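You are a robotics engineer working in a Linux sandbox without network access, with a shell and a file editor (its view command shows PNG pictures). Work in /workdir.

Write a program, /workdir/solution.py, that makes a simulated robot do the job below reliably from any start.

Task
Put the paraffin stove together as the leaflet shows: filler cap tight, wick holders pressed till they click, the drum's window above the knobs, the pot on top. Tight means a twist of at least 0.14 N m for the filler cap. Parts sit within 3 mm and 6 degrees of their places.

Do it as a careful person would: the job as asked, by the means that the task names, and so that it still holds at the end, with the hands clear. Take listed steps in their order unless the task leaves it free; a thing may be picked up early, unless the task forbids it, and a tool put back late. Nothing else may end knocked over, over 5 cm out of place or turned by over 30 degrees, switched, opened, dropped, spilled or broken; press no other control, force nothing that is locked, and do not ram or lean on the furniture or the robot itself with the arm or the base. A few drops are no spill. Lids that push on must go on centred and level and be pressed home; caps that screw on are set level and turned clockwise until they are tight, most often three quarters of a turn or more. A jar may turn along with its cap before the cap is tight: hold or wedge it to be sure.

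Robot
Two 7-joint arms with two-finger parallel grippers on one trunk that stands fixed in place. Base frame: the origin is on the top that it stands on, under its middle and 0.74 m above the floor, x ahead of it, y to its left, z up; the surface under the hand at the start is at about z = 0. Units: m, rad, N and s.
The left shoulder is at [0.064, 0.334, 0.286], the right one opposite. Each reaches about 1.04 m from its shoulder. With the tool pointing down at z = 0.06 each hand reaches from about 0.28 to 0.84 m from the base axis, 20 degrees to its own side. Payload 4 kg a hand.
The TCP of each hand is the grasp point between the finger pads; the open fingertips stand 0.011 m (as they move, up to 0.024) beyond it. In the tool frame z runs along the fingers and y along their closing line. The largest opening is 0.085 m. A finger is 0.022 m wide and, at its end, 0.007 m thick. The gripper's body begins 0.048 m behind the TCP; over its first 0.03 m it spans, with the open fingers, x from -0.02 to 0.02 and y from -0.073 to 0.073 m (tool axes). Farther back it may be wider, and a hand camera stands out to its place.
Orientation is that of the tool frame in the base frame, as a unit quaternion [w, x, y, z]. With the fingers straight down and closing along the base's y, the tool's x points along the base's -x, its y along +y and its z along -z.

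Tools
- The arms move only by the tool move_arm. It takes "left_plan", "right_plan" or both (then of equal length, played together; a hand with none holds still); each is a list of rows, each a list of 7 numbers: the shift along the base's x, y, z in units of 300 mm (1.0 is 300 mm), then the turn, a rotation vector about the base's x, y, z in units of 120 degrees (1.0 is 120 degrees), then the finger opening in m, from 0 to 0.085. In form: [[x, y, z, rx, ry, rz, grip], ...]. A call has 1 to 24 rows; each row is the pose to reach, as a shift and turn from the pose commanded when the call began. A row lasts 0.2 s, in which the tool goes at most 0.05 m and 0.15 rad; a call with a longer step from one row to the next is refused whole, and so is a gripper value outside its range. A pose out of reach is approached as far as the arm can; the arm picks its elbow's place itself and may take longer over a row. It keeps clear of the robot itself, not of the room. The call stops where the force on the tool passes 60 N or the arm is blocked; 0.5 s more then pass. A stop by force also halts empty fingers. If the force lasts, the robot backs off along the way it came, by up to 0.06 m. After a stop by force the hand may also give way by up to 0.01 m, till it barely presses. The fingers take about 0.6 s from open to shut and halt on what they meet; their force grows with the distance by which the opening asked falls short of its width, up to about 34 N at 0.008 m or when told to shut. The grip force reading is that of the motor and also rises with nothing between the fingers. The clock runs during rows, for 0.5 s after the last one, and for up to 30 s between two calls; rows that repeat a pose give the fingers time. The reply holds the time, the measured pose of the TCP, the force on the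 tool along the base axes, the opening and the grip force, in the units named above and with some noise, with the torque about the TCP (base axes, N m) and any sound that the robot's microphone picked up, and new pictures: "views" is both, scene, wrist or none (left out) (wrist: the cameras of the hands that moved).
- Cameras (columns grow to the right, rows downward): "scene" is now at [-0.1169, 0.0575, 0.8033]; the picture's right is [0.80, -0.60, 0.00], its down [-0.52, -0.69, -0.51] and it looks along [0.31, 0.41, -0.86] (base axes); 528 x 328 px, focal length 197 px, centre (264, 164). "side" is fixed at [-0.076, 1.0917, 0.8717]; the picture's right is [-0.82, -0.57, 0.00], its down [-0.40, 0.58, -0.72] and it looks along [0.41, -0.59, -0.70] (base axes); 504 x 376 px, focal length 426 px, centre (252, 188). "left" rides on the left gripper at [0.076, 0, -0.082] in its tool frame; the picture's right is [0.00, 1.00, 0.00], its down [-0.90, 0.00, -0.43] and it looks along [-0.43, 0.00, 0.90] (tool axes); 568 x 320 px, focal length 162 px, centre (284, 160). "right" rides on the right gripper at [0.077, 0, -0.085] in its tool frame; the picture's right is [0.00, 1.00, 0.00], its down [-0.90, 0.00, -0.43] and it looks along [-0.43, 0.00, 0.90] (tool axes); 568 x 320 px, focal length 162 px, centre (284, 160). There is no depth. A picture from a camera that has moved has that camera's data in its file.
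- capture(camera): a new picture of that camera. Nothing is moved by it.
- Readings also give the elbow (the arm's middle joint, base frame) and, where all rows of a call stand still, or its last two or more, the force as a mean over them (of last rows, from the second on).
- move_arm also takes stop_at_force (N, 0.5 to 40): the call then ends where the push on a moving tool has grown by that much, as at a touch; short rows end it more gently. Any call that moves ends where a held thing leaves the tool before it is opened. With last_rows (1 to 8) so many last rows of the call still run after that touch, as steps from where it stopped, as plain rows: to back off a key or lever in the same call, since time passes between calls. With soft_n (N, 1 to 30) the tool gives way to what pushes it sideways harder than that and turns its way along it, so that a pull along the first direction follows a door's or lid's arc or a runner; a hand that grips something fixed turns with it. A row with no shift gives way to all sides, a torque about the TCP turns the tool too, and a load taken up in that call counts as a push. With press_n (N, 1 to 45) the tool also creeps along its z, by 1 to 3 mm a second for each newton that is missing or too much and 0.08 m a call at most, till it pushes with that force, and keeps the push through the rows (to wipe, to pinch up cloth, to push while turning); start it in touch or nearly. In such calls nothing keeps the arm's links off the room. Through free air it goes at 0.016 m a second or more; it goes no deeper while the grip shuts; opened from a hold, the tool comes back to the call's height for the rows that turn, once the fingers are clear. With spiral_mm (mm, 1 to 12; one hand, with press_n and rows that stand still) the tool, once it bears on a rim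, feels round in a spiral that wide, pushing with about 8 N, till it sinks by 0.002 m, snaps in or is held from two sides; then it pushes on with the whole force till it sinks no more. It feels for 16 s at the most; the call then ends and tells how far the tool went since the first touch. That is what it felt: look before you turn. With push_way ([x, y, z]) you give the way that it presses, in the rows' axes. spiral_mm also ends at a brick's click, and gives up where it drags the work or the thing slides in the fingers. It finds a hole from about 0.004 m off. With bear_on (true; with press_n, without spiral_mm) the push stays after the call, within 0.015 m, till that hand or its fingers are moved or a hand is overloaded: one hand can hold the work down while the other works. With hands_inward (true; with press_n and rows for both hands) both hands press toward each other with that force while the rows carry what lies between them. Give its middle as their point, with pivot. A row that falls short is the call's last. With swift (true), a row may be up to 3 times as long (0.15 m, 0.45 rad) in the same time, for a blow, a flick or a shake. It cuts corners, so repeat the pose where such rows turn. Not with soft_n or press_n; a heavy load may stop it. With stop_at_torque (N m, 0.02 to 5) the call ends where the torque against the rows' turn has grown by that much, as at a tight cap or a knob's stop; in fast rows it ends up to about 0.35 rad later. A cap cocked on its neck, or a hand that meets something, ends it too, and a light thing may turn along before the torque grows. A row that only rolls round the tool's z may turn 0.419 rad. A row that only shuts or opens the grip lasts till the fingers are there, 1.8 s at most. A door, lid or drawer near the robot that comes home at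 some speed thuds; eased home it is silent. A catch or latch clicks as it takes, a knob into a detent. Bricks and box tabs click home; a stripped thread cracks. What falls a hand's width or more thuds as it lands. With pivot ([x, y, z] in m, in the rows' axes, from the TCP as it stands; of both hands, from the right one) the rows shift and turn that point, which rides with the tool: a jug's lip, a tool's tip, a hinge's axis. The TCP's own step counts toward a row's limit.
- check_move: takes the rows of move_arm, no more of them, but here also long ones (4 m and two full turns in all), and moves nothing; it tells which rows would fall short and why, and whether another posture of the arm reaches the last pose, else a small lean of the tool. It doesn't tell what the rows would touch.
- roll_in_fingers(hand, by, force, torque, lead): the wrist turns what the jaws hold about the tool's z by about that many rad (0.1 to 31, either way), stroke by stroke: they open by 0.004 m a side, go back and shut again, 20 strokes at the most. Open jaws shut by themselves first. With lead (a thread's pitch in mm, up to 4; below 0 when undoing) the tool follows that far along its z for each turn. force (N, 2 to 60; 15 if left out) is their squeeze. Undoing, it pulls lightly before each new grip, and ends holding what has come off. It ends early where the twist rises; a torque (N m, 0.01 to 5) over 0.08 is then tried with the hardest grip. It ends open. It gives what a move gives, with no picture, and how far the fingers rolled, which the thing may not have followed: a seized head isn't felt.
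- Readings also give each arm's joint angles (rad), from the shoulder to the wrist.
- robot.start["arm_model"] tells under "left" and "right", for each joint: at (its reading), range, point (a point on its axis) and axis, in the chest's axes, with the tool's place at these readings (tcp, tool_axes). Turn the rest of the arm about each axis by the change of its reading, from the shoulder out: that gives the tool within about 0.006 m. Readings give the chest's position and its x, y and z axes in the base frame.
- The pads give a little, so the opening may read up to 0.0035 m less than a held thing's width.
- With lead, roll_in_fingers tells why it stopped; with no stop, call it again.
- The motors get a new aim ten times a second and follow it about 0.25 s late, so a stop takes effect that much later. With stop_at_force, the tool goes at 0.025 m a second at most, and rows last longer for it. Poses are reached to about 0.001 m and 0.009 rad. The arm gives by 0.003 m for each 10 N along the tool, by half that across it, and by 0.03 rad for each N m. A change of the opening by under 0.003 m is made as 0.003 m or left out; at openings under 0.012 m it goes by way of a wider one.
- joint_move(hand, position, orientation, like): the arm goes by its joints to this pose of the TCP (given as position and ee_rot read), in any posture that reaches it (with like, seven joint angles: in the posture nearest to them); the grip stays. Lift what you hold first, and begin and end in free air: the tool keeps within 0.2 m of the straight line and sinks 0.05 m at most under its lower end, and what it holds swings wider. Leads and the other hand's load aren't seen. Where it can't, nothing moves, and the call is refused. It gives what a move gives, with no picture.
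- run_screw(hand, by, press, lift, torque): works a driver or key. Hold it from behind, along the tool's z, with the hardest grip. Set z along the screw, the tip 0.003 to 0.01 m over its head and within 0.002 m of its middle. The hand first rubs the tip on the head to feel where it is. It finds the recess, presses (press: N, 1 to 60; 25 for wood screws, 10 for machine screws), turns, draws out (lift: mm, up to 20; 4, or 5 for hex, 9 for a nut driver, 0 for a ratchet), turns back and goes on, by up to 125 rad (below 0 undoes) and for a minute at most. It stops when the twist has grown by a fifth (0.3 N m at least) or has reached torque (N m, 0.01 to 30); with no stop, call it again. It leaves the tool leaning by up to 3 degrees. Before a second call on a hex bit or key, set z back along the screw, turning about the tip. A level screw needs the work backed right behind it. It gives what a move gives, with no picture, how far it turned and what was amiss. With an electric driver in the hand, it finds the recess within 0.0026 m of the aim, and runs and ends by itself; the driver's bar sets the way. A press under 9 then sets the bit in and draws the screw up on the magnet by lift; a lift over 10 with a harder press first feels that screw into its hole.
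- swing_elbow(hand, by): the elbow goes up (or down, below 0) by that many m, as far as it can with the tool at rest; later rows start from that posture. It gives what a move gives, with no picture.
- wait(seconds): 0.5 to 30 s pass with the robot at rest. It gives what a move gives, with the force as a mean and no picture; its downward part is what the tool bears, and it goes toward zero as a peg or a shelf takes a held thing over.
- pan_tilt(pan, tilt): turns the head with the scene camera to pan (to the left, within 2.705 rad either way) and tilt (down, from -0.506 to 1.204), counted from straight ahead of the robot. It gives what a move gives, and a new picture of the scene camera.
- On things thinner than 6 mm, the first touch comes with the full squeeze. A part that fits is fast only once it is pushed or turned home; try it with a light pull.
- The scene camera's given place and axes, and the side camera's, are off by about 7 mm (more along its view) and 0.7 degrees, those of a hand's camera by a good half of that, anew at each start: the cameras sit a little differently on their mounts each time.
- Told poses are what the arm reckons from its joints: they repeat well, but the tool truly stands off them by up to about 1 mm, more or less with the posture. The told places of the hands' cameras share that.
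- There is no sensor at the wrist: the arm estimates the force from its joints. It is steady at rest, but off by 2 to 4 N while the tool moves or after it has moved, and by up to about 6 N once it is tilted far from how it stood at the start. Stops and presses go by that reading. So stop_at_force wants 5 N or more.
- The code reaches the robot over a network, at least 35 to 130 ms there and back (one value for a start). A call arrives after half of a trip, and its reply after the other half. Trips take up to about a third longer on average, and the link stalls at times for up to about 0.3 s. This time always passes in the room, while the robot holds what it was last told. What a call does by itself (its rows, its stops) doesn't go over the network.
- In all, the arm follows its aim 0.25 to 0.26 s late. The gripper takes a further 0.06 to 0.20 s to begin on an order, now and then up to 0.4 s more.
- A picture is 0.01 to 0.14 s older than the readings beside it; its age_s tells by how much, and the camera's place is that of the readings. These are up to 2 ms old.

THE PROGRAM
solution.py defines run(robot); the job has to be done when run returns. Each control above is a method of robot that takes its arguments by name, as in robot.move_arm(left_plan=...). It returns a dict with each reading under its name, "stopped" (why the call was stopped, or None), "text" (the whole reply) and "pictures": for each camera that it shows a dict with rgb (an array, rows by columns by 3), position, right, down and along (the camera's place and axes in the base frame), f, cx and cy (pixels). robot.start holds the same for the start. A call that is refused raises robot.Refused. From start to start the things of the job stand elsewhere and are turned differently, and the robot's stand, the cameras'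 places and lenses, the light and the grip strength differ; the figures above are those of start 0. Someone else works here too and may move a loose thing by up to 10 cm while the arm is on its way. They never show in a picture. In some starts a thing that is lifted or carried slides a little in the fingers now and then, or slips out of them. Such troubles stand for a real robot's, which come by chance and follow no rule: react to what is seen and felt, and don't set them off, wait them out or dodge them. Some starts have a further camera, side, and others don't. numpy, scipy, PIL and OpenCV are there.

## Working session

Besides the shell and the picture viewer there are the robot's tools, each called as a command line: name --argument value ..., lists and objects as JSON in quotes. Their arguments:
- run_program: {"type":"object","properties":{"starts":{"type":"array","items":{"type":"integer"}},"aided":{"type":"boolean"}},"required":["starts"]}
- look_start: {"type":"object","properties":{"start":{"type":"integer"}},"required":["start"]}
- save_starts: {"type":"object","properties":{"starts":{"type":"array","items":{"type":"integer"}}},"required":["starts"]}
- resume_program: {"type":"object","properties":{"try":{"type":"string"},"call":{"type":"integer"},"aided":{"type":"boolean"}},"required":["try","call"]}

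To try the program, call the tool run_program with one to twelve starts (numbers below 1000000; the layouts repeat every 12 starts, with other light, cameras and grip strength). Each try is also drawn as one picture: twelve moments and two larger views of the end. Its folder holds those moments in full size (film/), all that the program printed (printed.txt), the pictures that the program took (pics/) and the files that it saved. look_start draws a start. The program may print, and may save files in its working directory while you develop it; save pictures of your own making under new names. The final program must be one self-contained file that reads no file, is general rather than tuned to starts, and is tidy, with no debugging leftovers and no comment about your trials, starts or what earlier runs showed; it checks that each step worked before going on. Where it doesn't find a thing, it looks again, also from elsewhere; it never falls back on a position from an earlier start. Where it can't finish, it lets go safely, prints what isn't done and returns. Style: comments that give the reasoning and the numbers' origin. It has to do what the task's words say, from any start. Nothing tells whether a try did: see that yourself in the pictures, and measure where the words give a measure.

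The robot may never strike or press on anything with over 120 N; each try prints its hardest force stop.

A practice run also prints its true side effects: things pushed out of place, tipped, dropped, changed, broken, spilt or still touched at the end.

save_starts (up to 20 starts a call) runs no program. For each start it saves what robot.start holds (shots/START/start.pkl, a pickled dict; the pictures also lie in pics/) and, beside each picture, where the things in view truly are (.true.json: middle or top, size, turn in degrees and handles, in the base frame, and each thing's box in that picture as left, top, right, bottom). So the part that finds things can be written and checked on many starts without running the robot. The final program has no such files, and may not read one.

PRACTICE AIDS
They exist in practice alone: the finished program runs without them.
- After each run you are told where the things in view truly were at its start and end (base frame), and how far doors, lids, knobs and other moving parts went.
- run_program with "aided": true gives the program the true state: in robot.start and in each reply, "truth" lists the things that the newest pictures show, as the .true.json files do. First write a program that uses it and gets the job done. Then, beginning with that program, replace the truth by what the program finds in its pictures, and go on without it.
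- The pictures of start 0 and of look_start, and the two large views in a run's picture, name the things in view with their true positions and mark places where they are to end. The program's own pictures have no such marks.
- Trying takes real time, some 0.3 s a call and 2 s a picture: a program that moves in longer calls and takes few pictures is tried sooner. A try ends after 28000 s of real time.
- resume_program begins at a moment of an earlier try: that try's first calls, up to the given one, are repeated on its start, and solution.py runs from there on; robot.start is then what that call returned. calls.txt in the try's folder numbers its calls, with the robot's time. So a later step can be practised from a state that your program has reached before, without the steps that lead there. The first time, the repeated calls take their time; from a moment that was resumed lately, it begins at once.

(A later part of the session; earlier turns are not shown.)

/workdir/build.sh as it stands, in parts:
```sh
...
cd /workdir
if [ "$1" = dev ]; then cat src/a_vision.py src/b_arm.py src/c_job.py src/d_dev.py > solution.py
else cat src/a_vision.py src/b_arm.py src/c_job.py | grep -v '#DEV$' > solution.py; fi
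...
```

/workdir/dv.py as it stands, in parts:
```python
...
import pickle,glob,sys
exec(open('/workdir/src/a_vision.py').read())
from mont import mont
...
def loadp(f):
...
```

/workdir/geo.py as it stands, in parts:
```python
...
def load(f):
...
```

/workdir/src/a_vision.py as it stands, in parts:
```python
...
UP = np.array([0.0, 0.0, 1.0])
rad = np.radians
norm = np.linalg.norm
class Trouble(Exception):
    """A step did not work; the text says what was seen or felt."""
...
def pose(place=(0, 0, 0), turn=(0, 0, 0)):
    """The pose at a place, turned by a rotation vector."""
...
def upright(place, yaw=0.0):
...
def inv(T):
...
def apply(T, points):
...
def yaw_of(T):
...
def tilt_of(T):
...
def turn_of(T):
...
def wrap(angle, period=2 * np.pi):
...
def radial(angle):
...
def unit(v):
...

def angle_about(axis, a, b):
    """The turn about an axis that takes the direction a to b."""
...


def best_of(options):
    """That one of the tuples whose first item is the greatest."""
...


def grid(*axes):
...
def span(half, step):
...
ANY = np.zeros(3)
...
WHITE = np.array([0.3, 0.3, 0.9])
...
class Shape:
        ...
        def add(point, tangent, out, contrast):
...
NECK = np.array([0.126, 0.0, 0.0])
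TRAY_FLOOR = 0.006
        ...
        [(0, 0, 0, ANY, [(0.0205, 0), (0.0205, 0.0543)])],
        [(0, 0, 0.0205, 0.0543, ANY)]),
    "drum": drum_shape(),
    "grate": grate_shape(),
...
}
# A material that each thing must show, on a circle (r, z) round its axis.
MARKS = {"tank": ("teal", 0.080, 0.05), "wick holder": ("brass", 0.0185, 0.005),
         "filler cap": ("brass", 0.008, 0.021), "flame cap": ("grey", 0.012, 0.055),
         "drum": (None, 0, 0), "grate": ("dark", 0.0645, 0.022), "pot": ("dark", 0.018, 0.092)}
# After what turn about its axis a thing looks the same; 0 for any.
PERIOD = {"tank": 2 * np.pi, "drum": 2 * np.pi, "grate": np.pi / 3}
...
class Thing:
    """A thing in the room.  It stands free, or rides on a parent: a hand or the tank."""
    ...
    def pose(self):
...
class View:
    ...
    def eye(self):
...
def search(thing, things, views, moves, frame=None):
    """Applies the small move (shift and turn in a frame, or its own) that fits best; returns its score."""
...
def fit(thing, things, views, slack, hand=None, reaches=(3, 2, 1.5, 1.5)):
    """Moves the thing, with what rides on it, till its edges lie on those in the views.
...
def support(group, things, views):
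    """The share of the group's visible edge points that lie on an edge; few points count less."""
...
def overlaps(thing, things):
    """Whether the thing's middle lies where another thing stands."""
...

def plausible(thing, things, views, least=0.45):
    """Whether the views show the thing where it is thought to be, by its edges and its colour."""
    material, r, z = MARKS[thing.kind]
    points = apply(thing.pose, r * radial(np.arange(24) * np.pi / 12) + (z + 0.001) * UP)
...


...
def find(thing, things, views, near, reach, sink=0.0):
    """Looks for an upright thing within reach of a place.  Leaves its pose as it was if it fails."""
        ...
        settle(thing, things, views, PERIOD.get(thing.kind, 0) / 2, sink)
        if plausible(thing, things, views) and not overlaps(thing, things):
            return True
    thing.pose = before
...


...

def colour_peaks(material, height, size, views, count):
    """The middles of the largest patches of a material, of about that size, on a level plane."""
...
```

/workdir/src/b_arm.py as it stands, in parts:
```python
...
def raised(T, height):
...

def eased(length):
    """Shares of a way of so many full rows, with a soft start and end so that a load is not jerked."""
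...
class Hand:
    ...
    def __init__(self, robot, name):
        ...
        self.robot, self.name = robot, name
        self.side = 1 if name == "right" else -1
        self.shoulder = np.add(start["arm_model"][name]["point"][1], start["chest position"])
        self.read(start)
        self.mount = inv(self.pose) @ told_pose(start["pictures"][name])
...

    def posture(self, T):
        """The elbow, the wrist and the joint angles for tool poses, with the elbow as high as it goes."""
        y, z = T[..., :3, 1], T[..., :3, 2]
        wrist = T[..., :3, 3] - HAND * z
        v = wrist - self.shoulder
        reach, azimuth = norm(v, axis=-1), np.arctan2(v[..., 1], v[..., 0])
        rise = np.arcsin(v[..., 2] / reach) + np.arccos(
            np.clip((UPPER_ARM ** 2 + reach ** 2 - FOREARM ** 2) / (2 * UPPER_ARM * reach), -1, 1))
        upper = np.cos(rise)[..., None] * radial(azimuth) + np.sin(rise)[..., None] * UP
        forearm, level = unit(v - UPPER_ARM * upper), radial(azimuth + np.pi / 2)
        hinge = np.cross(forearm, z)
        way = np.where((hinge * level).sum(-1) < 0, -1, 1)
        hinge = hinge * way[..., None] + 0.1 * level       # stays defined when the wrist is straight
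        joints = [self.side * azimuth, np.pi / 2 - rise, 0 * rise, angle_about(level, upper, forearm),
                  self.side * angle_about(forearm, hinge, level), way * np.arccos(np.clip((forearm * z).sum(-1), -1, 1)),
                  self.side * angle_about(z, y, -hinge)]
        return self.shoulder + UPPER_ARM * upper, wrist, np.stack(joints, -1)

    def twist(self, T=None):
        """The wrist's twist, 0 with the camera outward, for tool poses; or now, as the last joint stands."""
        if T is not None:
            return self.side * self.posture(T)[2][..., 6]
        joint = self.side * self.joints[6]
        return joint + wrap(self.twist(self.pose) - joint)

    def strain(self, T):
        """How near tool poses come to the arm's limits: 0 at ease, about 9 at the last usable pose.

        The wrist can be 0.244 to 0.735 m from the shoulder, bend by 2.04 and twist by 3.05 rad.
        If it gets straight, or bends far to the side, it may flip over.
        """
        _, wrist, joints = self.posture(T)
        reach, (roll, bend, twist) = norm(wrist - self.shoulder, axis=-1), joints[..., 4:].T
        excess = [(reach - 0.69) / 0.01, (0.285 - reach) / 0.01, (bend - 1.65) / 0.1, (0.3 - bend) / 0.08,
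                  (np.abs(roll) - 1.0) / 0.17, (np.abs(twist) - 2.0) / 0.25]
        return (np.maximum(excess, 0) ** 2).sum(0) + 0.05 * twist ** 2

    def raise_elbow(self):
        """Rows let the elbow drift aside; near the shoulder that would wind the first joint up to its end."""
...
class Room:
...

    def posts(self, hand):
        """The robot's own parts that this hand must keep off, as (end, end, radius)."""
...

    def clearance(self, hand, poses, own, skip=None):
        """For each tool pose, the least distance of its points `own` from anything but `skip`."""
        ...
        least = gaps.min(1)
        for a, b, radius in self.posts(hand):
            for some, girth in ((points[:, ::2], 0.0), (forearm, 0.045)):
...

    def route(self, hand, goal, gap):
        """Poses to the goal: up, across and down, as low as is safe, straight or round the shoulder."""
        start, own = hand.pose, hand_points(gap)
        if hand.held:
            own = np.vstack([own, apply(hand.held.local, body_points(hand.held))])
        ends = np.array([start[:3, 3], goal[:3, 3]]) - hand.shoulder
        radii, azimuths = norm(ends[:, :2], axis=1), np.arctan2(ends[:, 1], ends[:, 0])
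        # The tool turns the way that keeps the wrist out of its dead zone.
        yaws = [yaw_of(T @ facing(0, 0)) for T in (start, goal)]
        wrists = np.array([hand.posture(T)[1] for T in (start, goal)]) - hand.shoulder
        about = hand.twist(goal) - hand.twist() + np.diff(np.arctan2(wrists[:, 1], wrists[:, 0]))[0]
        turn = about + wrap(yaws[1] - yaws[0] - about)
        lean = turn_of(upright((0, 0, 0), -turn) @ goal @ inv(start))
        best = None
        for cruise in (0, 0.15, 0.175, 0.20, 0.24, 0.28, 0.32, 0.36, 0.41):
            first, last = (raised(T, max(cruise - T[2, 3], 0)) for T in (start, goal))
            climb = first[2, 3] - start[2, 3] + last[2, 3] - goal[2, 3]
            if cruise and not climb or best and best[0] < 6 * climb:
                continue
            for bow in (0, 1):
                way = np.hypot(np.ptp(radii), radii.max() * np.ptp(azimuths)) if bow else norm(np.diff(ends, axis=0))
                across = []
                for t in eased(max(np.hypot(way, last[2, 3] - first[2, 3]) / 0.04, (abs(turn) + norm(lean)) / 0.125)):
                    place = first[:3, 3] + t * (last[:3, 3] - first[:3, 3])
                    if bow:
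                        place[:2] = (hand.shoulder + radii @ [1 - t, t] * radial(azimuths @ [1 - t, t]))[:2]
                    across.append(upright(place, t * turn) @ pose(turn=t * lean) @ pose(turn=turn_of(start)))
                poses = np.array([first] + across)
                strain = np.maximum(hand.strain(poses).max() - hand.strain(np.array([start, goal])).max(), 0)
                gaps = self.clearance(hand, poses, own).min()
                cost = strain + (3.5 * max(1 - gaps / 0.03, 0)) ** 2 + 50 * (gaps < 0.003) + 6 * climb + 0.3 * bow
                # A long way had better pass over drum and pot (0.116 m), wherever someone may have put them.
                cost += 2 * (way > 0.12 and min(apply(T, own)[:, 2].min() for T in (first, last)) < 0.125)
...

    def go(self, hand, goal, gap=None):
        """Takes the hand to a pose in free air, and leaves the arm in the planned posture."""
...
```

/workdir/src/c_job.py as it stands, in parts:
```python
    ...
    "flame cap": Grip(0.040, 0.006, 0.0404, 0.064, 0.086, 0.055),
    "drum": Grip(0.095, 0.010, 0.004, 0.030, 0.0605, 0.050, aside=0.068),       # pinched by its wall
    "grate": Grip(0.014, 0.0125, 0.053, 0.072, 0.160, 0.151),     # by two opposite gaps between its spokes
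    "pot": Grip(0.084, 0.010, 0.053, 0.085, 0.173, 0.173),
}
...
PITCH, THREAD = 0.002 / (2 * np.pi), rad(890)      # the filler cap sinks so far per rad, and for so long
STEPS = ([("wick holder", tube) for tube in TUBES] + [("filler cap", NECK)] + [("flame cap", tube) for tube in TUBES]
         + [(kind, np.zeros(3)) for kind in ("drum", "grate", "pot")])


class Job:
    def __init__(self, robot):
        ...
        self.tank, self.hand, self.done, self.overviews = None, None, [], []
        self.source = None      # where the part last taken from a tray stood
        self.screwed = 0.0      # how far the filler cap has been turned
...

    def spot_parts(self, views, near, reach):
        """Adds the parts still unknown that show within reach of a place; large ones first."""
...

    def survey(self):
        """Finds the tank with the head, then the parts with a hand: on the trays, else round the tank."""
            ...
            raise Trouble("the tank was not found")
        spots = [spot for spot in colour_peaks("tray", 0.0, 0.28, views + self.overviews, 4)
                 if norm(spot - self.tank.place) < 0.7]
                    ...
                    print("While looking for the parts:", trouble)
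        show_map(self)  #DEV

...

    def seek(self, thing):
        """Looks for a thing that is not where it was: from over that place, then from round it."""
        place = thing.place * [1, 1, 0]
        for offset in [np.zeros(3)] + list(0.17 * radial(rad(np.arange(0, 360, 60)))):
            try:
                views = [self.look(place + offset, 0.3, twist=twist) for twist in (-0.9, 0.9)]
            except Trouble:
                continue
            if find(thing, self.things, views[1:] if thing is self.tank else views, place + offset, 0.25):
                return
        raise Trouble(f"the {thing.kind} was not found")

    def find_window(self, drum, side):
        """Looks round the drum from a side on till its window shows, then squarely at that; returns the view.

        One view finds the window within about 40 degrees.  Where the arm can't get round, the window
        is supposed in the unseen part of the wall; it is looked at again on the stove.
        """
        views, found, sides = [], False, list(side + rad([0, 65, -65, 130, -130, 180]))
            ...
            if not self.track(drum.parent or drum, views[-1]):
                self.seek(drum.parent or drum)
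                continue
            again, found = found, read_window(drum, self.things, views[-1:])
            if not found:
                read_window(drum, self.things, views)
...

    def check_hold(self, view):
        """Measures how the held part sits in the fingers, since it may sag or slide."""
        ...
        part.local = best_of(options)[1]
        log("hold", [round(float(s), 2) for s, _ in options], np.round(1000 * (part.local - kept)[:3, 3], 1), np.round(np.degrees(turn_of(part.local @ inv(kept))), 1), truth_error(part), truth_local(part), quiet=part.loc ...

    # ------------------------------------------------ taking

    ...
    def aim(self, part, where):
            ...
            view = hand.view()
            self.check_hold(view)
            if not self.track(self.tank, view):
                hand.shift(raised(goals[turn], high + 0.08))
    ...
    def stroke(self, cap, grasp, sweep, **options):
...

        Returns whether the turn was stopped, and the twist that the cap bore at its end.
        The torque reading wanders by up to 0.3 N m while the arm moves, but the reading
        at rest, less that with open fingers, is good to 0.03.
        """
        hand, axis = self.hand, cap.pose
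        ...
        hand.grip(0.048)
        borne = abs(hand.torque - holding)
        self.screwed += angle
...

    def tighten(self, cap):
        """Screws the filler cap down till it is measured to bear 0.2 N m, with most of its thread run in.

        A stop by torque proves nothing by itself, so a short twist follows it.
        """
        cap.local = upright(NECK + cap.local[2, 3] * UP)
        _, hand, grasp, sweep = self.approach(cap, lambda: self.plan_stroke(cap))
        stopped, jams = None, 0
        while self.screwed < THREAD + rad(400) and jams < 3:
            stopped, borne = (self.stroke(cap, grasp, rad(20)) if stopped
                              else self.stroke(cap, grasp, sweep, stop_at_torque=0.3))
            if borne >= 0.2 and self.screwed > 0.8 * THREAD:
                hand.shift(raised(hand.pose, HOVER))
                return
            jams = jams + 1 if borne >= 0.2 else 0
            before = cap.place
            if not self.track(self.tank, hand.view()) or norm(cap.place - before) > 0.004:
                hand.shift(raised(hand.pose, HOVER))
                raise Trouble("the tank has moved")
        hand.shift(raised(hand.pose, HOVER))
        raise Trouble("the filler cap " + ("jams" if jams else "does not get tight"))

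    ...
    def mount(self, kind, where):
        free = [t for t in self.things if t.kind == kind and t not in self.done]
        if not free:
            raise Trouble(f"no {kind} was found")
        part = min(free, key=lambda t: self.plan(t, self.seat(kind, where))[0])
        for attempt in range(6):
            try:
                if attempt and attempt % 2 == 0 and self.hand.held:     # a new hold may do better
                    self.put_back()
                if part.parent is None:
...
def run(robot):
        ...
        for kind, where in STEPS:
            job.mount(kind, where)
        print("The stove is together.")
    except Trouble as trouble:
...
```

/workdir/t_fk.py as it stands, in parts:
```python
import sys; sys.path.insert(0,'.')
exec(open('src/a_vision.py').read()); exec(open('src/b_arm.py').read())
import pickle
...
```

View /workdir/v/w.png

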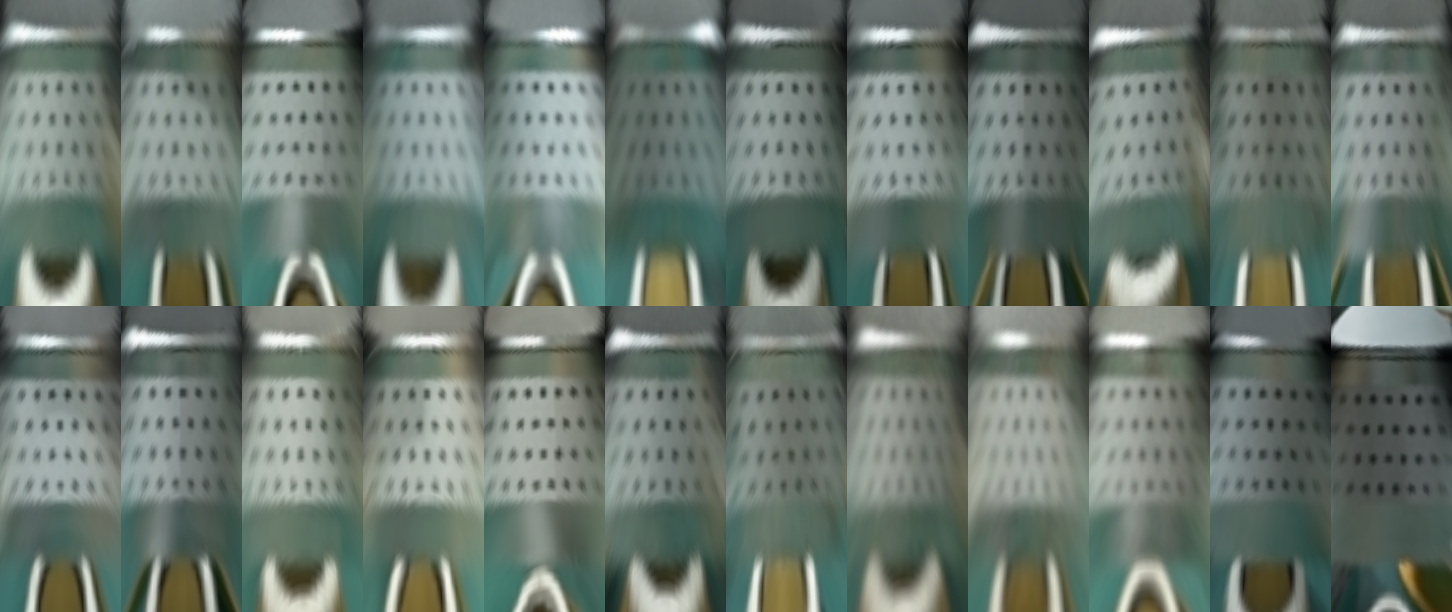

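```bash
cd /workdir; python3 - <<'EOF'
s=open('src/a_vision.py').read()
old='''        [(0, 0, 0.0205, 0.0543, ANY)]),
'''
assert old in s
s=s.replace(old,'''        [(0, 0, 0.0205, 0.0543, ANY), (0, 0, 0.0205, 0.046, -WHITE), (0, 0, 0.0205, 0.015, WHITE)]),   # a matt sleeve
''')
open('src/a_vision.py','w').write(s)
EOF
cat > t_hold.py <<'EOF'
from dv import *
import collections
def tcentre(t): return apply(t.pose, np.array([0.033, -0.0066, 0.039]) if t.kind == "tank" else t.shape.height / 2 * UP)
def truth(t,view):
    L=[x for x in view.truth if x['name'].endswith(t.kind)]
    return min(L,key=lambda x:norm(tcentre(t)-x['centre'])) if L else None
def cases(pat='runs/0*_start*/o/*_tank.pkl',least=15):
    for f in sorted(glob.glob(pat)):
        if int(f[5:8])<least: continue
        d=pickle.load(open(f,'rb'))
        if not any(p=='hand' for k,_,p,_ in d['things']): continue
        view,things=loadp(f); part=[t for t in things if t.parent is view.hand][0]
        x,tk=truth(part,view),truth(things[0],view)
        if x is None or tk is None or x['tilt']>1: continue
        off=(tcentre(things[0])-tk['centre'])*[1,1,0]
        if norm(off)>0.003: continue
        part.pose=upright(x['centre']+off-part.shape.height/2*UP, yaw_of(part.pose))
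        yield f,view,things,part
if __name__=='__main__':
  R=collections.defaultdict(list)
  for f,view,things,part in cases():
    T=part.pose; away=unit((part.place-view.eye)*[1,1,0]); side=np.cross(UP,away)
    row=[support([part],things,[view])]
    for sl in ([0.002]*3+[0.06,0.06,0],[0.002]*3+[0,0,0],[0.002,0.002,0,0,0,0],[0.0005]*2+[0.002]+[0.01,0.01,0]):
        part.pose=T; fit(part,things,[view],sl); e=part.place-T[:3,3]
        row+=[1000*e@away,1000*e@side,1000*e[2],support([part],things,[view])]
    R[part.kind].append(row)
  np.set_printoptions(precision=2)
  for k,v in R.items():
    v=np.array(v); print(k,len(v),'support at truth',v[:,0].mean().round(2))
    for i,n in enumerate(('5dof','3dof','2dof','tight')): print('   ',n,'mean',v[:,1+4*i:5+4*i].mean(0),'sd',v[:,1+4*i:4+4*i].std(0),'max lateral %.1f'%norm(v[:,1+4*i:3+4*i],axis=1).max())
EOF
python3 t_hold.py
```

```text
wick holder 66 support at truth 0.43
    5dof mean [ 0.7  -0.34  0.13  0.68] sd [0.83 0.58 0.58] max lateral 2.7
    3dof mean [ 0.6  -0.28  0.09  0.67] sd [0.76 0.68 0.49] max lateral 2.4
    2dof mean [ 0.72 -0.28 -0.    0.67] sd [0.95 0.69 0.  ] max lateral 2.6
    tight mean [ 0.17 -0.2   0.4   0.66] sd [0.24 0.42 0.61] max lateral 1.1
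filler cap 23 support at truth 0.42
    5dof mean [0.63 0.22 0.15 0.74] sd [0.74 0.8  0.99] max lateral 2.2
    3dof mean [ 1.16  0.27 -0.24  0.75] sd [0.8  0.84 0.6 ] max lateral 2.6
    2dof mean [ 0.87  0.29 -0.    0.73] sd [0.99 0.92 0.  ] max lateral 3.1
    tight mean [0.18 0.09 0.49 0.69] sd [0.13 0.38 0.81] max lateral 0.7
flame cap 61 support at truth 0.51
    5dof mean [ 0.62 -0.46 -0.11  0.88] sd [0.73 0.74 0.51] max lateral 3.0
    3dof mean [ 0.54 -0.46 -0.14  0.87] sd [0.69 0.73 0.51] max lateral 2.9
    2dof mean [ 0.42 -0.45  0.    0.86] sd [0.76 0.73 0.  ] max lateral 2.5
    tight mean [ 0.39 -0.36  0.04  0.87] sd [0.46 0.59 0.53] max lateral 1.9
drum 34 support at truth 0.49
    5dof mean [ 0.45 -0.08  0.48  0.89] sd [0.72 0.88 0.45] max lateral 2.0
    3dof mean [0.33 0.05 0.54 0.87] sd [0.7  0.73 0.52] max lateral 1.9
    2dof mean [ 0.72 -0.1  -0.    0.81] sd [0.71 0.94 0.  ] max lateral 2.7
    tight mean [ 0.4  -0.05  0.5   0.89] sd [0.6  0.78 0.46] max lateral 1.7
grate 15 support at truth 0.38
    5dof mean [ 1.15 -0.33  0.09  0.78] sd [0.84 0.75 0.32] max lateral 2.4
    3dof mean [ 1.13 -0.33  0.1   0.78] sd [0.83 0.76 0.35] max lateral 2.5
    2dof mean [ 1.13 -0.32  0.    0.77] sd [0.83 0.77 0.  ] max lateral 2.5
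    tight mean [ 1.12 -0.32  0.1   0.78] sd [0.81 0.74 0.32] max lateral 2.4
pot 17 support at truth 0.42
    5dof mean [ 0.51 -0.39  0.55  0.83] sd [0.87 0.93 0.46] max lateral 2.5
    3dof mean [ 0.52 -0.38  0.55  0.82] sd [0.93 0.97 0.49] max lateral 2.5
    2dof mean [ 0.84 -0.31 -0.    0.79] sd [1.02 0.97 0.  ] max lateral 2.6
    tight mean [ 0.39 -0.33  0.56  0.83] sd [0.67 0.77 0.46] max lateral 2.1
```

```bash
cd /workdir; python3 - <<'EOF'
s=open('src/a_vision.py').read()
new='''def follow_held(part, things, view, pads):
    """Measures how a held part sits between the pads (a pose): it mostly stays, may slide down, and seldom turns.

    Each of these is tried in turn till one fits well; the rarer it is, the more it has to gain.
    """
    kept = part.pose
    options = [(support([part], things, [view]) + 0.12, kept)]
    slides = grid([0], [0], np.arange(-0.02, 0.004, 0.0005), [0], [0], [0])
    turns = grid(span(0.009, 0.0015), [0], span(0.012, 0.0015), [0], span(0.3, 0.05), [0])
    for moves, frame, doubt in ((np.zeros((1, 6)), kept, 0.0), (slides, kept, 0.04), (turns, pads, 0.16)):
        part.pose = kept
        search(part, things, [view], moves, frame)
        fit(part, things, [view], [0.002] * 3 + [0.06, 0.06, 0.02 * (part.kind in PERIOD)])
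        options.append((support([part], things, [view]) - doubt, part.pose))
        if best_of(options)[0] > 0.75:
            break
    part.pose = best_of(options)[1]
    return options  #DEV


def colour_peaks('''
s=s.replace('def colour_peaks(',new)
open('src/a_vision.py','w').write(s)
EOF
cat > t_hold2.py <<'EOF'
from t_hold import *
LEAD={"wick holder":0.011,"filler cap":0.0175,"flame cap":0.006,"drum":0.01,"grate":0.0125,"pot":0.01}
R=collections.defaultdict(list); rng=np.random.default_rng(0)
for n,(f,view,things,part) in enumerate(cases()):
    if n%2: continue
    pads=view.hand.pose@pose(LEAD[part.kind]*UP)
    fit(part,things,[view],[0.002]*3+[0,0,0]); T=part.pose
    row=[]
    for dz,a in ((0,0),(0.003,0),(0.006,0),(0.011,0),(0,0.08),(0,-0.17),(0.005,0.12)):
        P=pads@pose(turn=(0,a,0))@inv(pads)@T@pose((rng.normal(0,0.0005),rng.normal(0,0.0005),dz))
        part.pose=P; follow_held(part,things,view,pads)
        row.append((1000*norm((part.place-T[:3,3])[:2]),np.degrees(tilt_of(part.pose))))
    R[part.kind].append(row)
np.set_printoptions(precision=1)
for k,v in R.items():
    v=np.array(v); print(k,len(v),'bad lateral',(v[...,0]>1.5).sum(0),'bad tilt',(v[...,1]>4).sum(0),'max',v[...,0].max(0))
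EOF
time python3 t_hold2.py
```

```text
wick holder 33 bad lateral [ 0  2  1  0  0 13  5] bad tilt [ 0  2  0  0  0 29  2] max [1.4 8.1 1.6 1.2 0.9 4.6 8.9]
filler cap 11 bad lateral [1 2 0 0 2 6 3] bad tilt [0 0 0 0 1 8 0] max [1.6 1.8 0.9 0.8 1.7 3.6 2.4]
flame cap 31 bad lateral [0 1 0 0 0 2 2] bad tilt [0 0 0 0 0 2 0] max [0.7 2.1 0.8 0.7 1.4 8.3 2.2]
drum 16 bad lateral [0 0 0 0 0 0 0] bad tilt [0 0 0 0 0 0 0] max [0.8 1.  0.9 1.  0.8 1.  1. ]
grate 8 bad lateral [0 0 0 0 0 0 0] bad tilt [0 0 0 0 0 0 0] max [0.5 0.2 0.2 0.2 0.2 0.3 0.2]
pot 9 bad lateral [0 0 0 0 0 0 0] bad tilt [0 0 0 0 0 0 0] max [0.8 0.8 0.9 0.8 1.1 0.9 0.8]
real	1m16.370s
user	1m15.957s
sys	0m2.938s
```

```bash
cd /workdir; python3 - <<'EOF'
s=open('src/a_vision.py').read()
a=s.index('    for moves, frame, doubt in ((np.zeros((1, 6))'); b=s.index('    part.pose = best_of(options)[1]\n    return options')
s=s[:a]+'''    for moves, frame, doubt, good in ((np.zeros((1, 6)), kept, 0, 1), (slides, kept, 0.03, 0.8), (turns, pads, 0.15, 0.55)):
        if best_of(options)[0] < good:
            part.pose = kept
            search(part, things, [view], moves, frame)
            fit(part, things, [view], [0.002] * 3 + [0.06, 0.06, 0.02 * (part.kind in PERIOD)])
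            options.append((support([part], things, [view]) - doubt, part.pose))
'''+s[b:]
open('src/a_vision.py','w').write(s)
EOF
time python3 t_hold2.py
```

```text
wick holder 33 bad lateral [ 0  1  1  0  0 17  4] bad tilt [ 0  2  0  0  0 32  2] max [1.4 2.5 1.6 1.2 0.9 4.6 5. ]
filler cap 11 bad lateral [1 2 0 0 2 7 3] bad tilt [0 0 0 0 1 9 0] max [1.6 1.8 0.9 0.8 1.7 3.6 2.1]
flame cap 31 bad lateral [ 0  1  0  0  0 27  7] bad tilt [ 0  0  0  0  0 28  7] max [0.7 2.1 0.8 0.7 1.5 9.3 6.9]
drum 16 bad lateral [0 0 0 0 0 0 0] bad tilt [0 0 0 0 0 0 0] max [0.8 1.  0.9 1.  0.8 1.  1. ]
grate 8 bad lateral [0 0 0 0 0 4 0] bad tilt [0 0 0 0 0 4 0] max [0.5 0.2 0.2 0.2 0.2 2.2 0.2]
pot 9 bad lateral [0 0 0 0 0 0 2] bad tilt [0 0 0 0 0 0 1] max [0.8 0.8 0.9 0.8 1.1 0.9 3.2]
real	0m54.368s
user	0m53.775s
sys	0m2.099s
```

```bash
cd /workdir; grep -E '  turn' runs/018_start7/log.txt | cut -c1-110; awk '/^== c(15[6-9]|16[0-8]) /{p=1; print} /^== c169 /{p=0} p&&/right_ft_torque|right_contact|right_finger_gap|right_joint|stopped/' runs/018_start7/replies.txt | tr '\n' ' ' | sed 's/==/\n==/g; s/right_//g' | cut -c1-260; echo; for d in runs/018*; do echo $d $(grep -c swing $d/log.txt) $(grep -c UNWIND $d/log.txt) $(grep -o 'dq [0-9.]*' $d/log.txt | sort -k2 -n | tail -3); done
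```

```text
~ 241.3 c135   turn 120 120 False 0.03 0.03 yaw -117.0 z 0.066 T[0.9 0.2 0. ] yaw 0.1
  255.1 c141   turn 120 240 False 0.03 0.2 yaw 123.0 z 0.066 T[1.3 0.4 0. ] yaw 0.1
~ 272.1 c148   turn 120 360 False -0.13 0.04 yaw 3.0 z 0.065 T[1.1 0.1 0. ] yaw 0.2
~ 290.4 c155   turn 120 480 False -0.07 0.08 yaw -117.0 z 0.064 T[1.  0.1 0. ] yaw 0.1
~ 303.8 c161   turn 120 600 False -0.01 0.04 yaw 123.0 z 0.064 T[-0.1  0.2  0. ] yaw 0.2
  317.8 c167   turn 120 720 False 0.08 0.38 yaw 3.0 z 0.063 T[0.2 0.1 0. ] yaw 0.2

== c156 capture {'camera': 'right'} 
== c157 move_arm {} contact_force: [-1.6, 1.0, 1.4] ft_torque: [-0.32, 0.04, -0.14] finger_gap: 0.048 joint angles: [0.588, 0.463, -0.332, 2.121, 0.26, 0.602, 0.763] 
== c158 move_arm {} contact_force: [4.5, 2.2, 2.5] ft_torque: [-0.37, 0.37, 0.01] finger_gap: 0.0328 joint angles: [0.576, 0.461, -0.337, 2.122, 0.253, 0.599, 0.775] 
== c159 move_arm {'stop_at_torque': 0.3} contact_force: [5.7, -0.1, 3.1] ft_torque: [-0.52, 0.62, -0.01] finger_gap: 0.0328 joint angles: [1.044, 0.435, 0.269, 2.143, -0.201, 0.585, -0.852] 
== c160 move_arm {} contact_force: [2.1, 0.8, 2.0] ft_torque: [-0.54, 0.57, -0.05] finger_gap: 0.048 joint angles: [1.044, 0.436, 0.269, 2.143, -0.201, 0.585, -0.852] 
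== c161 move_arm {} contact_force: [0.6, -1.0, 2.8] ft_torque: [0.08, 0.25, 0.04] finger_gap: 0.048 joint angles: [0.592, 0.461, -0.333, 2.128, 0.272, 0.597, 0.749] 
== c162 capture {'camera': 'right'} 
== c163 move_arm {} contact_force: [0.9, 0.7, 3.5] ft_torque: [-0.17, 0.32, 0.01] finger_gap: 0.048 joint angles: [0.576, 0.463, -0.34, 2.124, 0.264, 0.595, 0.766] 
== c164 move_arm {} contact_force: [1.7, 2.3, 3.5] ft_torque: [-0.52, 0.31, -0.05] finger_gap: 0.0328 joint angles: [0.574, 0.463, -0.342, 2.124, 0.264, 0.595, 0.766] 
== c165 move_arm {'stop_at_torque': 0.3} contact_force: [2.5, 2.4, 7.4] ft_torque: [-0.23, 0.36, 0.08] finger_gap: 0.0328 joint angles: [1.045, 0.44, 0.272, 2.14, -0.201, 0.588, -0.853] 
== c166 move_arm {} contact_force: [0.5, 1.9, 3.5] ft_torque: [-0.55, 0.41, -0.3] finger_gap: 0.048 joint angles: [1.045, 0.44, 0.271, 2.143, -0.201, 0.585, -0.855] 
== c167 move_arm {} contact_force: [0.7, 0.7, 2.3] ft_torque: [-0.39, 0.15, -0.15] finger_gap: 0.048 joint angles: [0.583, 0.464, -0.337, 2.119, 0.267, 0.604, 0.763] 
== c168 move_arm {} contact_force: [0.6, 0.7, 2.7] ft_torque: [-0.21, 0.37, -0.01] finger_gap: 0.048 joint angles: [0.518, 0.33, -0.405, 2.032, 0.178, 0.817, 0.843] 

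runs/018_start0 22 0 dq 0.77 dq 0.79 dq 1.10
runs/018_start4 10 0 dq 0.64 dq 0.80 dq 1.13
runs/018_start6 17 0 dq 0.95 dq 1.10 dq 1.79
runs/018_start7 27 0 dq 1.20 dq 1.25 dq 1.71
runs/018_start8 18 0 dq 0.88 dq 1.10 dq 1.15
runs/018_start9 12 0 dq 0.98 dq 1.12 dq 1.17
```

```bash
cd /workdir; cat > t_tq.py <<'EOF'
import re,glob,sys
free=[];
for d in sorted(glob.glob('runs/0*_start*')):
    if int(d[5:8])<int(sys.argv[1]): continue
    try: log=open(d+'/log.txt').read(); rep=open(d+'/replies.txt').read()
    except: continue
    m=re.search(r'stroke (\w+)|plan filler cap (\w+) [\d.]+ lean \d+\n(?!.*down filler)',log)
    B={int(b.split()[0]):b for b in rep.split('== c')[1:]}
    row=[]
    for c,ang,tot,st,hold,z in re.findall(r' c(\d+)   turn (-?\d+) (\d+) (\w+) (\S+) \S+ (?:yaw \S+ z (\S+))?',log):
        c=int(c); hold=float(hold)
        for k in range(c,c-6,-1):
            g=re.findall(r'(\w+)_finger_gap: 0.03[23]',B[k])
            if g: break
        t=lambda b: float(re.search(g[0]+r'_ft_torque: \[.*?, .*?, (.*?)\]',b)[1])
        v=round(t(B[k])-t(B[k+1]),2)
        if int(tot)<880: free.append(v)
        else: row.append((int(tot),int(ang),v))
    print(d,row)
print(sorted(free)[:8],sorted(free)[-8:],len(free))
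EOF
python3 t_tq.py 13
```

```text
runs/013_start1 [(892, 120, 0.21), (911, 19, -0.19), (914, 3, -0.12)]
runs/013_start2 [(889, 88, -0.23), (896, 7, -0.22)]
runs/015_start10 [(899, 90, 0.23)]
runs/015_start11 [(906, 120, 0.33)]
runs/015_start3 [(902, 62, -0.23)]
runs/015_start4 [(890, 51, -0.16), (910, 20, 0.22)]
runs/015_start5 [(880, 40, -0.07), (899, 19, 0.28)]
runs/015_start7 []
runs/018_start0 [(905, 65, -0.16), (924, 19, 0.6)]
runs/018_start4 [(902, 94, -0.34)]
runs/018_start6 [(893, 120, 0.12), (928, 35, -0.16), (948, 19, 0.4)]
runs/018_start7 []
runs/018_start8 [(898, 59, -0.23)]
runs/018_start9 [(904, 64, -0.09), (923, 19, 0.46)]
[-0.2, -0.12, -0.11, -0.07, -0.05, -0.04, -0.04, -0.04] [0.07, 0.08, 0.08, 0.08, 0.08, 0.09, 0.09, 0.38] 97
```

```bash
cd /workdir; cat > ed.py <<'EOF'
class F:
    def __init__(s,p): s.p='/workdir/src/'+p; s.t=open(s.p).read()
    def sub(s,old,new,all=False):
        assert s.t.count(old)==1 or all and old in s.t, (s.t.count(old),old)
        s.t=s.t.replace(old,new)
    def between(s,a,b,new):
        assert s.t.count(a)==1,(s.t.count(a),a)
        i=s.t.index(a); j=s.t.index(b,i) if b else len(s.t)
        s.t=s.t[:i]+new+s.t[j:]
    def save(s): open(s.p,'w').write(s.t)
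EOF
python3 - <<'EOF'
from ed import F
a=F('a_vision.py')
a.between('def angle_about','def best_of','')
a.sub('''MARKS = {"tank": ("teal", 0.080, 0.05), "wick holder": ("brass", 0.0185, 0.005),
         "filler cap": ("brass", 0.008, 0.021), "flame cap": ("grey", 0.012, 0.055),
         "drum": (None, 0, 0), "grate": ("dark", 0.0645, 0.022), "pot": ("dark", 0.018, 0.092)}''',
'''MARKS = {"wick holder": ("brass", 0.0185, 0.005), "filler cap": ("brass", 0.008, 0.021),
         "flame cap": ("grey", 0.012, 0.055), "grate": ("dark", 0.0645, 0.022), "pot": ("dark", 0.018, 0.092)}''')
a.sub('# A material that each thing must show, on a circle (r, z) round its axis.','# A material that a thing must show on a circle (r, z); the edges of tank and drum are proof enough.')
a.sub('MARKS[thing.kind]','MARKS.get(thing.kind, (None, 0, 0))')
a.sub('''        if plausible(thing, things, views) and not overlaps(thing, things):
''','''        # Off the plain trays there are patterns, which fit up to half of any model's edges by chance.
        least = 0.5 if thing.kind == "tank" or thing.place[2] > TRAY_FLOOR / 2 else 0.6
        if plausible(thing, things, views, least) and not overlaps(thing, things):
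''')
a.sub('def plausible(thing, things, views, least=0.45):','def plausible(thing, things, views, least):')
a.sub('(turns, pads, 0.15, 0.55)','(turns, pads, 0.15, 0.65)')
a.save()

b=F('b_arm.py')
b.between('    def posture(self, T):','    def twist(self, T=None):','''    def posture(self, T):
        """The elbow, the wrist and the joint angles for tool poses, with the elbow as high as it goes."""
        wrist = T[..., :3, 3] - HAND * T[..., :3, 2]
        v = wrist - self.shoulder
        reach, azimuth = norm(v, axis=-1), np.arctan2(v[..., 1], v[..., 0])
        stoop = np.arccos(v[..., 2] / reach) - np.arccos(
            np.clip((UPPER_ARM ** 2 + reach ** 2 - FOREARM ** 2) / (2 * UPPER_ARM * reach), -1, 1))
        upper = UPPER_ARM * turned_by("ZY", azimuth, stoop)[..., 2]
        dip = np.arctan2(((v - upper) * radial(azimuth)).sum(-1), (v - upper)[..., 2])
        R = np.swapaxes(turned_by("ZY", azimuth, dip), -1, -2) @ T[..., :3, :3]     # the tool on the forearm
        roll, twist = np.arctan2(R[..., 1, 2], R[..., 0, 2]), np.arctan2(R[..., 2, 1], R[..., 2, 0])
        joints = [azimuth, stoop, 0 * stoop, (dip - stoop) % (2 * np.pi), -roll, np.arccos(np.clip(R[..., 2, 2], -1, 1)), twist]
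        return self.shoulder + upper, wrist, np.stack(joints, -1) * self.mirror

    def forward(self, joints):
        """The tool poses for joint angles of that posture."""
        azimuth, stoop, _, flex, roll, bend, twist = (joints * self.mirror).T
        upper, forearm = turned_by("ZY", azimuth, stoop), turned_by("ZY", azimuth, stoop + flex)
        T = np.tile(np.eye(4), (len(joints), 1, 1))
        T[:, :3, :3] = forearm @ turned_by("ZYZ", -roll, bend, np.pi - twist)
        T[:, :3, 3] = self.shoulder + UPPER_ARM * upper[..., 2] + FOREARM * forearm[..., 2] + HAND * T[:, :3, 2]
        return T

    def sweep(self, a, b, hump):
        """Rows from pose a to b at an even rate in all joints, which keeps within their limits; the middle may be raised."""
        ends = self.posture(np.array([a, b]))[2]
        ends[0, 6] = self.side * self.twist() + wrap(ends[0, 6] - self.side * self.twist())

        def poses(t):
            return raised(self.forward(ends[0] + t[:, None] * (ends[1] - ends[0])), hump * np.sin(np.pi * t))

        t = np.linspace(0, 1, 41)
        fine = poses(t)
        turns = Rotation.from_matrix((fine[1:] @ inv(fine[:-1]))[:, :3, :3]).magnitude()
        rows = np.r_[0, np.cumsum(np.maximum(norm(np.diff(fine[:, :3, 3], axis=0), axis=1) / 0.04, turns / 0.12))]
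        return poses(np.interp(eased(rows[-1]) * rows[-1], rows, t))

''')
b.sub('''        self.side = 1 if name == "right" else -1
''','''        self.side = 1 if name == "right" else -1
        self.mirror = np.where(np.arange(7) % 2, 1, self.side)      # the left arm's odd joints count the other way
''')
b.sub('''def eased(length):''','''def turned_by(axes, *angles):
    """Rotation matrices for arrays of angles about the moving axes."""
    return Rotation.from_euler(axes, np.reshape(angles, (len(axes), -1)).T).as_matrix().reshape(np.shape(angles[0]) + (3, 3))


def eased(length):''')
b.between('    def posts(self, hand):','    def clearance(','''    def posts(self, hand, parked):
        """The robot's own parts that this hand must keep off, as (end, end, radius)."""
        posts = [(np.zeros(3), 0.9 * UP, 0.04)]
        for h in self.hands:
            posts.append((h.shoulder * [1, 1, 0], h.shoulder, 0.055))
            if h is not hand:
                T = h.parking if parked else h.pose
                elbow, wrist = h.posture(T)[:2]
                posts += [(h.shoulder, elbow, 0.08), (elbow, wrist, 0.08), (wrist, T[:3, 3], 0.12)]
        return posts

''')
b.sub('def clearance(self, hand, poses, own, skip=None):','def clearance(self, hand, poses, own, skip=None, parked=True):')
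b.sub('in self.posts(hand):','in self.posts(hand, parked):')
b.between('    def route(self, hand, goal, gap):','    def go(self','''    def route(self, hand, goal, gap):
        """Poses to the goal: up, across and down, as low as is safe."""
        start, own = hand.pose, hand_points(gap)
        if hand.held:
            own = np.vstack([own, apply(hand.held.local, body_points(hand.held))])
        ends, best = np.array([start, goal]), None
        for cruise in (0, 0.15, 0.175, 0.20, 0.24, 0.28, 0.32, 0.36, 0.41):
            first, last = (raised(T, max(cruise - T[2, 3], 0)) for T in ends)
            climb = first[2, 3] - start[2, 3] + last[2, 3] - goal[2, 3]
            for hump in (0, 0.05, 0.12):
                cost = 6 * climb + 14 * hump
                if cruise and not climb or best and best[0] < cost:
                    continue
                poses = np.vstack([[first], hand.sweep(first, last, hump)[:-1], [last]])
                cost += max(hand.strain(poses).max() - hand.strain(ends).max(), 0)
                gaps = self.clearance(hand, poses, own, parked=False)
                # Where it is cramped at an end, the way need only be no worse.
                want = np.clip(self.clearance(hand, ends, own, parked=False).min(), 0.015, 0.03)
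                cost += (3.5 * max(1 - gaps.min() / want, 0)) ** 2 + 50 * (gaps.min() < 0.003)
                # A long way had better pass over drum and pot (0.116 m), wherever someone may have put them.
                lowest = (poses[:, 2, :3] @ own.T + poses[:, 2, 3:]).min()
                cost += 2 * (norm((start - goal)[:2, 3]) > 0.12 and lowest < 0.125)
                if best is None or cost < best[0]:
                    legs = [line(a, b) if norm(a - b) > 1e-6 else [] for a, b in ((start, first), (last, goal))]
                    best = cost, legs[0] + list(poses[1:]) + legs[1]
                    info = cruise, hump, round(float(gaps.min()), 3), round(float(hand.strain(poses).max()), 1), len(best[1])  #DEV
        log("route", hand.name, round(float(best[0]), 1), info, quiet=best[0] < 4)  #DEV
        if best[0] > 50:
            raise Trouble(f"there is no free way for the {hand.name} hand")
        return best[1]

''')
b.sub('''                gaps = self.clearance(hand, poses, own, parked=False)
                # Where it is cramped at an end, the way need only be no worse.
                want = np.clip(self.clearance(hand, ends, own, parked=False).min(), 0.015, 0.03)
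                cost += (3.5 * max(1 - gaps.min() / want, 0)) ** 2 + 50 * (gaps.min() < 0.003)
''','''                least = self.clearance(hand, poses, own, parked=False).min()
                cost += (3.5 * max(1 - least / 0.03, 0)) ** 2 + 50 * (least < 0.003)
''')
b.sub('round(float(gaps.min()), 3)','round(float(least), 3)')
b.save()

c=F('c_job.py')
c.sub('''    "drum": Grip(0.095, 0.010, 0.004, 0.030, 0.0605, 0.050, aside=0.068),       # pinched by its wall
    "grate": Grip(0.014, 0.0125, 0.053, 0.072, 0.160, 0.151),     # by two opposite gaps between its spokes
''','''    "drum": Grip(0.095, 0.010, 0.004, 0.030, 0.0605, 0.050, aside=0.068),       # pinched by its wall
    "grate": Grip(0.0155, 0.016, 0.0155, 0.033, 0.160, 0.151, aside=0.064),     # by its ring, between two spokes
''')
c.sub('''        self.source = None ''','''        self.trays, self.missing = [], [Thing(kind, np.eye(4)) for kind, _ in STEPS[::-1]]     # large parts first
        self.source = None ''')
c.between('    def spot_parts(self, views, near, reach):','    def survey(self):','''    def look_round(self, near=None):
        """Looks for the missing parts: on the trays, then at and round a place, then round the tank."""
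        places = sorted(self.trays, key=lambda tray: 0 if near is None else norm(tray - near))
        if near is not None:
            places += [near, *(near + 0.2 * radial(rad([0, 120, 240, 60, 180, 300])))]
        for place in places + list(apply(self.tank.pose, 0.35 * radial(rad([0, 180, 60, 120, 240, 300])))):
            if not self.missing:
                return
            try:
                views = [self.look(place, 0.3, twist=twist) for twist in (-0.9, 0.9)]
            except Trouble:
                continue
            absent = set()
            for part in list(self.missing):
                if part.kind not in absent and find(part, self.things + [part], views, place, 0.27):
                    self.missing.remove(part)
                    self.things.append(part)
                    log("found", part.kind, np.round(part.place, 3), round(support([part], self.things, views), 2), truth_error(part), quiet=truth_size(part) < 3)  #DEV
                else:
                    absent.add(part.kind)
            self.room.carve(views)

''')
c.between('        spots = [spot for spot in colour_peaks("tray"','        show_map(self)','''        self.trays = [spot for spot in colour_peaks("tray", 0.0, 0.28, views + self.overviews, 4)
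                      if norm(spot - self.tank.place) < 0.7]
        log("trays", np.round(self.trays, 2)[:, :2].tolist())  #DEV
        self.look_round()
''')
c.between('    def seek(self, thing):','    def find_window(','''    def seek(self, thing):
        """Looks for a thing that is not where it was."""
        place = thing.place * [1, 1, 0]
        if thing is not self.tank:
            if thing in self.things:
                self.things.remove(thing)
                self.missing.append(thing)
            self.look_round(place)
            if thing in self.things:
                return
        else:
            for offset in [np.zeros(3), *(0.15 * radial(rad([0, 120, 240])))]:
                with suppress(Trouble):
                    if find(thing, self.things, [self.look(place + offset + 0.05 * UP, 0.3)], place, 0.2):
                        return
        raise Trouble(f"the {thing.kind} was not found")

''')
c.sub('''                self.seek(drum.parent or drum)
                continue
''','''                self.seek(drum.parent or drum)
                sides.insert(0, side)
                continue
''')
c.between('    def check_hold(self, view):','    # ------------------------------------------------ taking','')
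c.sub('''            self.check_hold(view)
''','''            kept = part.local  #DEV
            options = \\
                follow_held(part, self.things, view, hand.pose @ pose(grip.lead * UP))
            log("hold", [round(float(s), 2) for s, _ in options], np.round(1000 * (part.local - kept)[:3, 3], 1), np.round(np.degrees(turn_of(part.local @ inv(kept))), 1), truth_error(part), truth_local(part), quiet=norm(part.local - kept) < 0.04 and norm((part.local - kept)[:3, 3]) < 0.002 and truth_size(part) < 2)  #DEV
'''.replace('''            options = \\
                follow_held(part, self.things, view, hand.pose @ pose(grip.lead * UP))
''','''            follow_held(part, self.things, view, hand.pose @ pose(grip.lead * UP))
''').replace('for s, _ in options','for s, _ in DEV["options"]'))
c.between('    def tighten(self, cap):','            before = cap.place','''    def tighten(self, cap):
        """Screws the filler cap down till its thread is run in and it is measured to bear 0.2 N m.

        Long strokes end at a rise of the torque, but that reading wanders while the arm moves.
        So the proof is a short twist that is held; past about 0.4 N m the pads just slip.
        """
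        cap.local = upright(NECK + cap.local[2, 3] * UP)
        _, hand, grasp, sweep = self.approach(cap, lambda: self.plan_stroke(cap))
        probe, jams = False, 0
        while self.screwed < THREAD + rad(400) and jams < 4:
            if probe:
                borne = self.stroke(cap, grasp, rad(20))[1]
                if borne >= 0.2 and self.screwed > THREAD + rad(10):
                    hand.shift(raised(hand.pose, HOVER))
                    return
                jams += borne >= 0.2
                probe = borne >= 0.1
            else:
                probe = self.stroke(cap, grasp, sweep, stop_at_torque=0.3)[0]
            probe = probe or self.screwed > THREAD - rad(10)
''')
c.sub('''        Returns whether the turn was stopped, and the twist that the cap bore at its end.
        The torque reading wanders by up to 0.3 N m while the arm moves, but the reading
        at rest, less that with open fingers, is good to 0.03.
''','''        Returns whether the turn was stopped, and the twist that the cap bore at its end:
        the reading at rest less that with open fingers, which is mostly good to 0.1 N m.
''')
c.sub('borne = abs(hand.torque - holding)','borne = holding - hand.torque')
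c.sub('''        free = [t for t in self.things if t.kind == kind and t not in self.done]
        if not free:
            raise Trouble(f"no {kind} was found")
        part = min(free, key=lambda t: self.plan(t, self.seat(kind, where))[0])
''','''        free = [t for t in self.things if t.kind == kind and t not in self.done]
        if free:
            part = min(free, key=lambda t: self.plan(t, self.seat(kind, where))[0])
        else:
            part = next(t for t in self.missing if t.kind == kind)
            part.pose = self.tank.pose
            self.seek(part)
''')
c.sub('''STEPS = ([("wick holder"''','''STEPS = ([("wick holder"''')
c.sub('''         + [(kind, np.zeros(3)) for kind in ("drum", "grate", "pot")])
''','''         + [(kind, np.zeros(3)) for kind in ("drum", "grate", "pot")])
ONLY = None  #DEV
''')
c.sub('''            job.mount(kind, where)
''','''            if ONLY and kind not in ONLY: continue  #DEV
            job.mount(kind, where)
''')
c.save()
a=F('a_vision.py'); a.sub('    return options  #DEV','    DEV["options"] = options  #DEV'); a.save()
EOF
sed -i 's/^exec(open(.\/workdir\/src\/a_vision.py.).read())/DEV={}\n&/' dv.py
./build.sh dev; cat > t_fk2.py <<'EOF'
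exec(open('t_fk.py').read().split("for n in ('left','right'):")[0])
for n in ('left','right'):
    h=Hand(R,n)
    for q in ([0.3,0.5,0,1.6,0.4,1.0,0.5],[-0.5,-0.2,0,2.2,-0.7,0.6,-2.0],[-0.5,0.8,0,0.8,0.3,-0.6,1.0]):
        T=forward(h,q); j=h.posture(T)[2]
        print(n,np.array(q),j, h.strain(T[None]), np.abs(h.forward(j[None])[0]-T).max())
EOF
python3 t_fk2.py; python3 t_plan.py
```

```text
1673 solution.py
left [0.3 0.5 0.  1.6 0.4 1.  0.5] [ 0.312  0.494 -0.     1.611  0.401  0.999  0.486] [0.012] 8.490084787704522e-07
left [-0.5 -0.2  0.   2.2 -0.7  0.6 -2. ] [-0.487 -0.214  0.     2.209 -0.688  0.596 -2.021] [0.211] 1.2311128543690542e-06
left [-0.5  0.8  0.   0.8  0.3 -0.6  1. ] [-0.496  0.782 -0.     0.836 -2.855  0.616 -2.126] [119.547] 1.2606205216370014e-06
right [0.3 0.5 0.  1.6 0.4 1.  0.5] [0.313 0.493 0.    1.613 0.402 0.999 0.486] [0.012] 7.579849097272273e-07
right [-0.5 -0.2  0.   2.2 -0.7  0.6 -2. ] [-0.488 -0.214 -0.     2.21  -0.689  0.597 -2.019] [0.21] 9.290304615605649e-07
right [-0.5  0.8  0.   0.8  0.3 -0.6  1. ] [-0.496  0.782  0.     0.836 -2.854  0.616 -2.126] [119.451] 1.027000325004579e-06
0 [[0.33, 0.4]] [20, 41] l2/10 l2/10 l6/20 l0/0 [l4 0 120] l0/0 l0/0 l1/10 l0/0 l4/0 l0/0 6s
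1 [[0.3, 0.44]] [20, 37] l2/10 l2/10 l6/20 l0/10 [l4 10 120] l0/0 l0/0 l1/10 l0/0 l4/0 l0/0 6s
2 [[0.27, -0.06]] [37, 20] l2/10 l3/10 l3/10 l2/20 [l4 0 120] l0/0 l0/0 l1/10 l0/0 r6/0 r0/0 7s
3 [[0.35, 0.47]] [20, 37] l2/10 l2/10 l4/10 l0/0 [l4 0 120] l0/0 l0/0 l0/0 l0/0 l4/0 l0/0 6s
4 [[0.49, 0.01]] [38, 41] l2/10 l2/10 r4/10 r1/10 [r4 0 120] r0/0 r0/0 r0/0 r7/30 l10/20 l0/10 8s
5 [[0.31, 0.43]] [20, 37] l2/10 l2/10 l4/0 l0/0 [l4 0 120] l0/0 l0/0 l0/0 l0/0 l4/0 l0/0 6s
6 [[0.29, 0.46]] [20, 37] l2/10 l2/10 l6/20 l0/0 [l4 0 120] l0/0 l0/0 l0/0 l0/0 l4/0 l0/0 6s
7 [[0.29, -0.04]] [37, 20] l2/10 l3/10 l3/10 l2/20 [l4 0 120] l0/0 l0/0 l1/10 l0/0 r6/0 r0/0 8s
8 [[0.35, 0.43]] [20, 37] l2/10 l2/10 l5/20 l0/0 [l4 0 120] l0/0 l0/0 l0/0 l0/0 l4/0 l0/0 6s
9 [[0.32, 0.43]] [20, 37] l2/10 l2/10 l6/20 l0/0 [l4 0 120] l0/0 l0/0 l0/0 l0/0 l4/0 l0/0 6s
10 [[0.25, 0.43], [0.58, 0.27]] [20, 37] l2/10 l2/10 l7/20 l1/20 [l6 20 90] l0/0 l1/10 l1/10 l0/0 l4/0 l0/0 5s
11 [[0.3, 0.09]] [37, 37] l2/10 l5/10 l2/10 l0/0 [l4 0 120] l0/0 l1/10 l0/0 l0/0 l5/10 l0/0 7s
```

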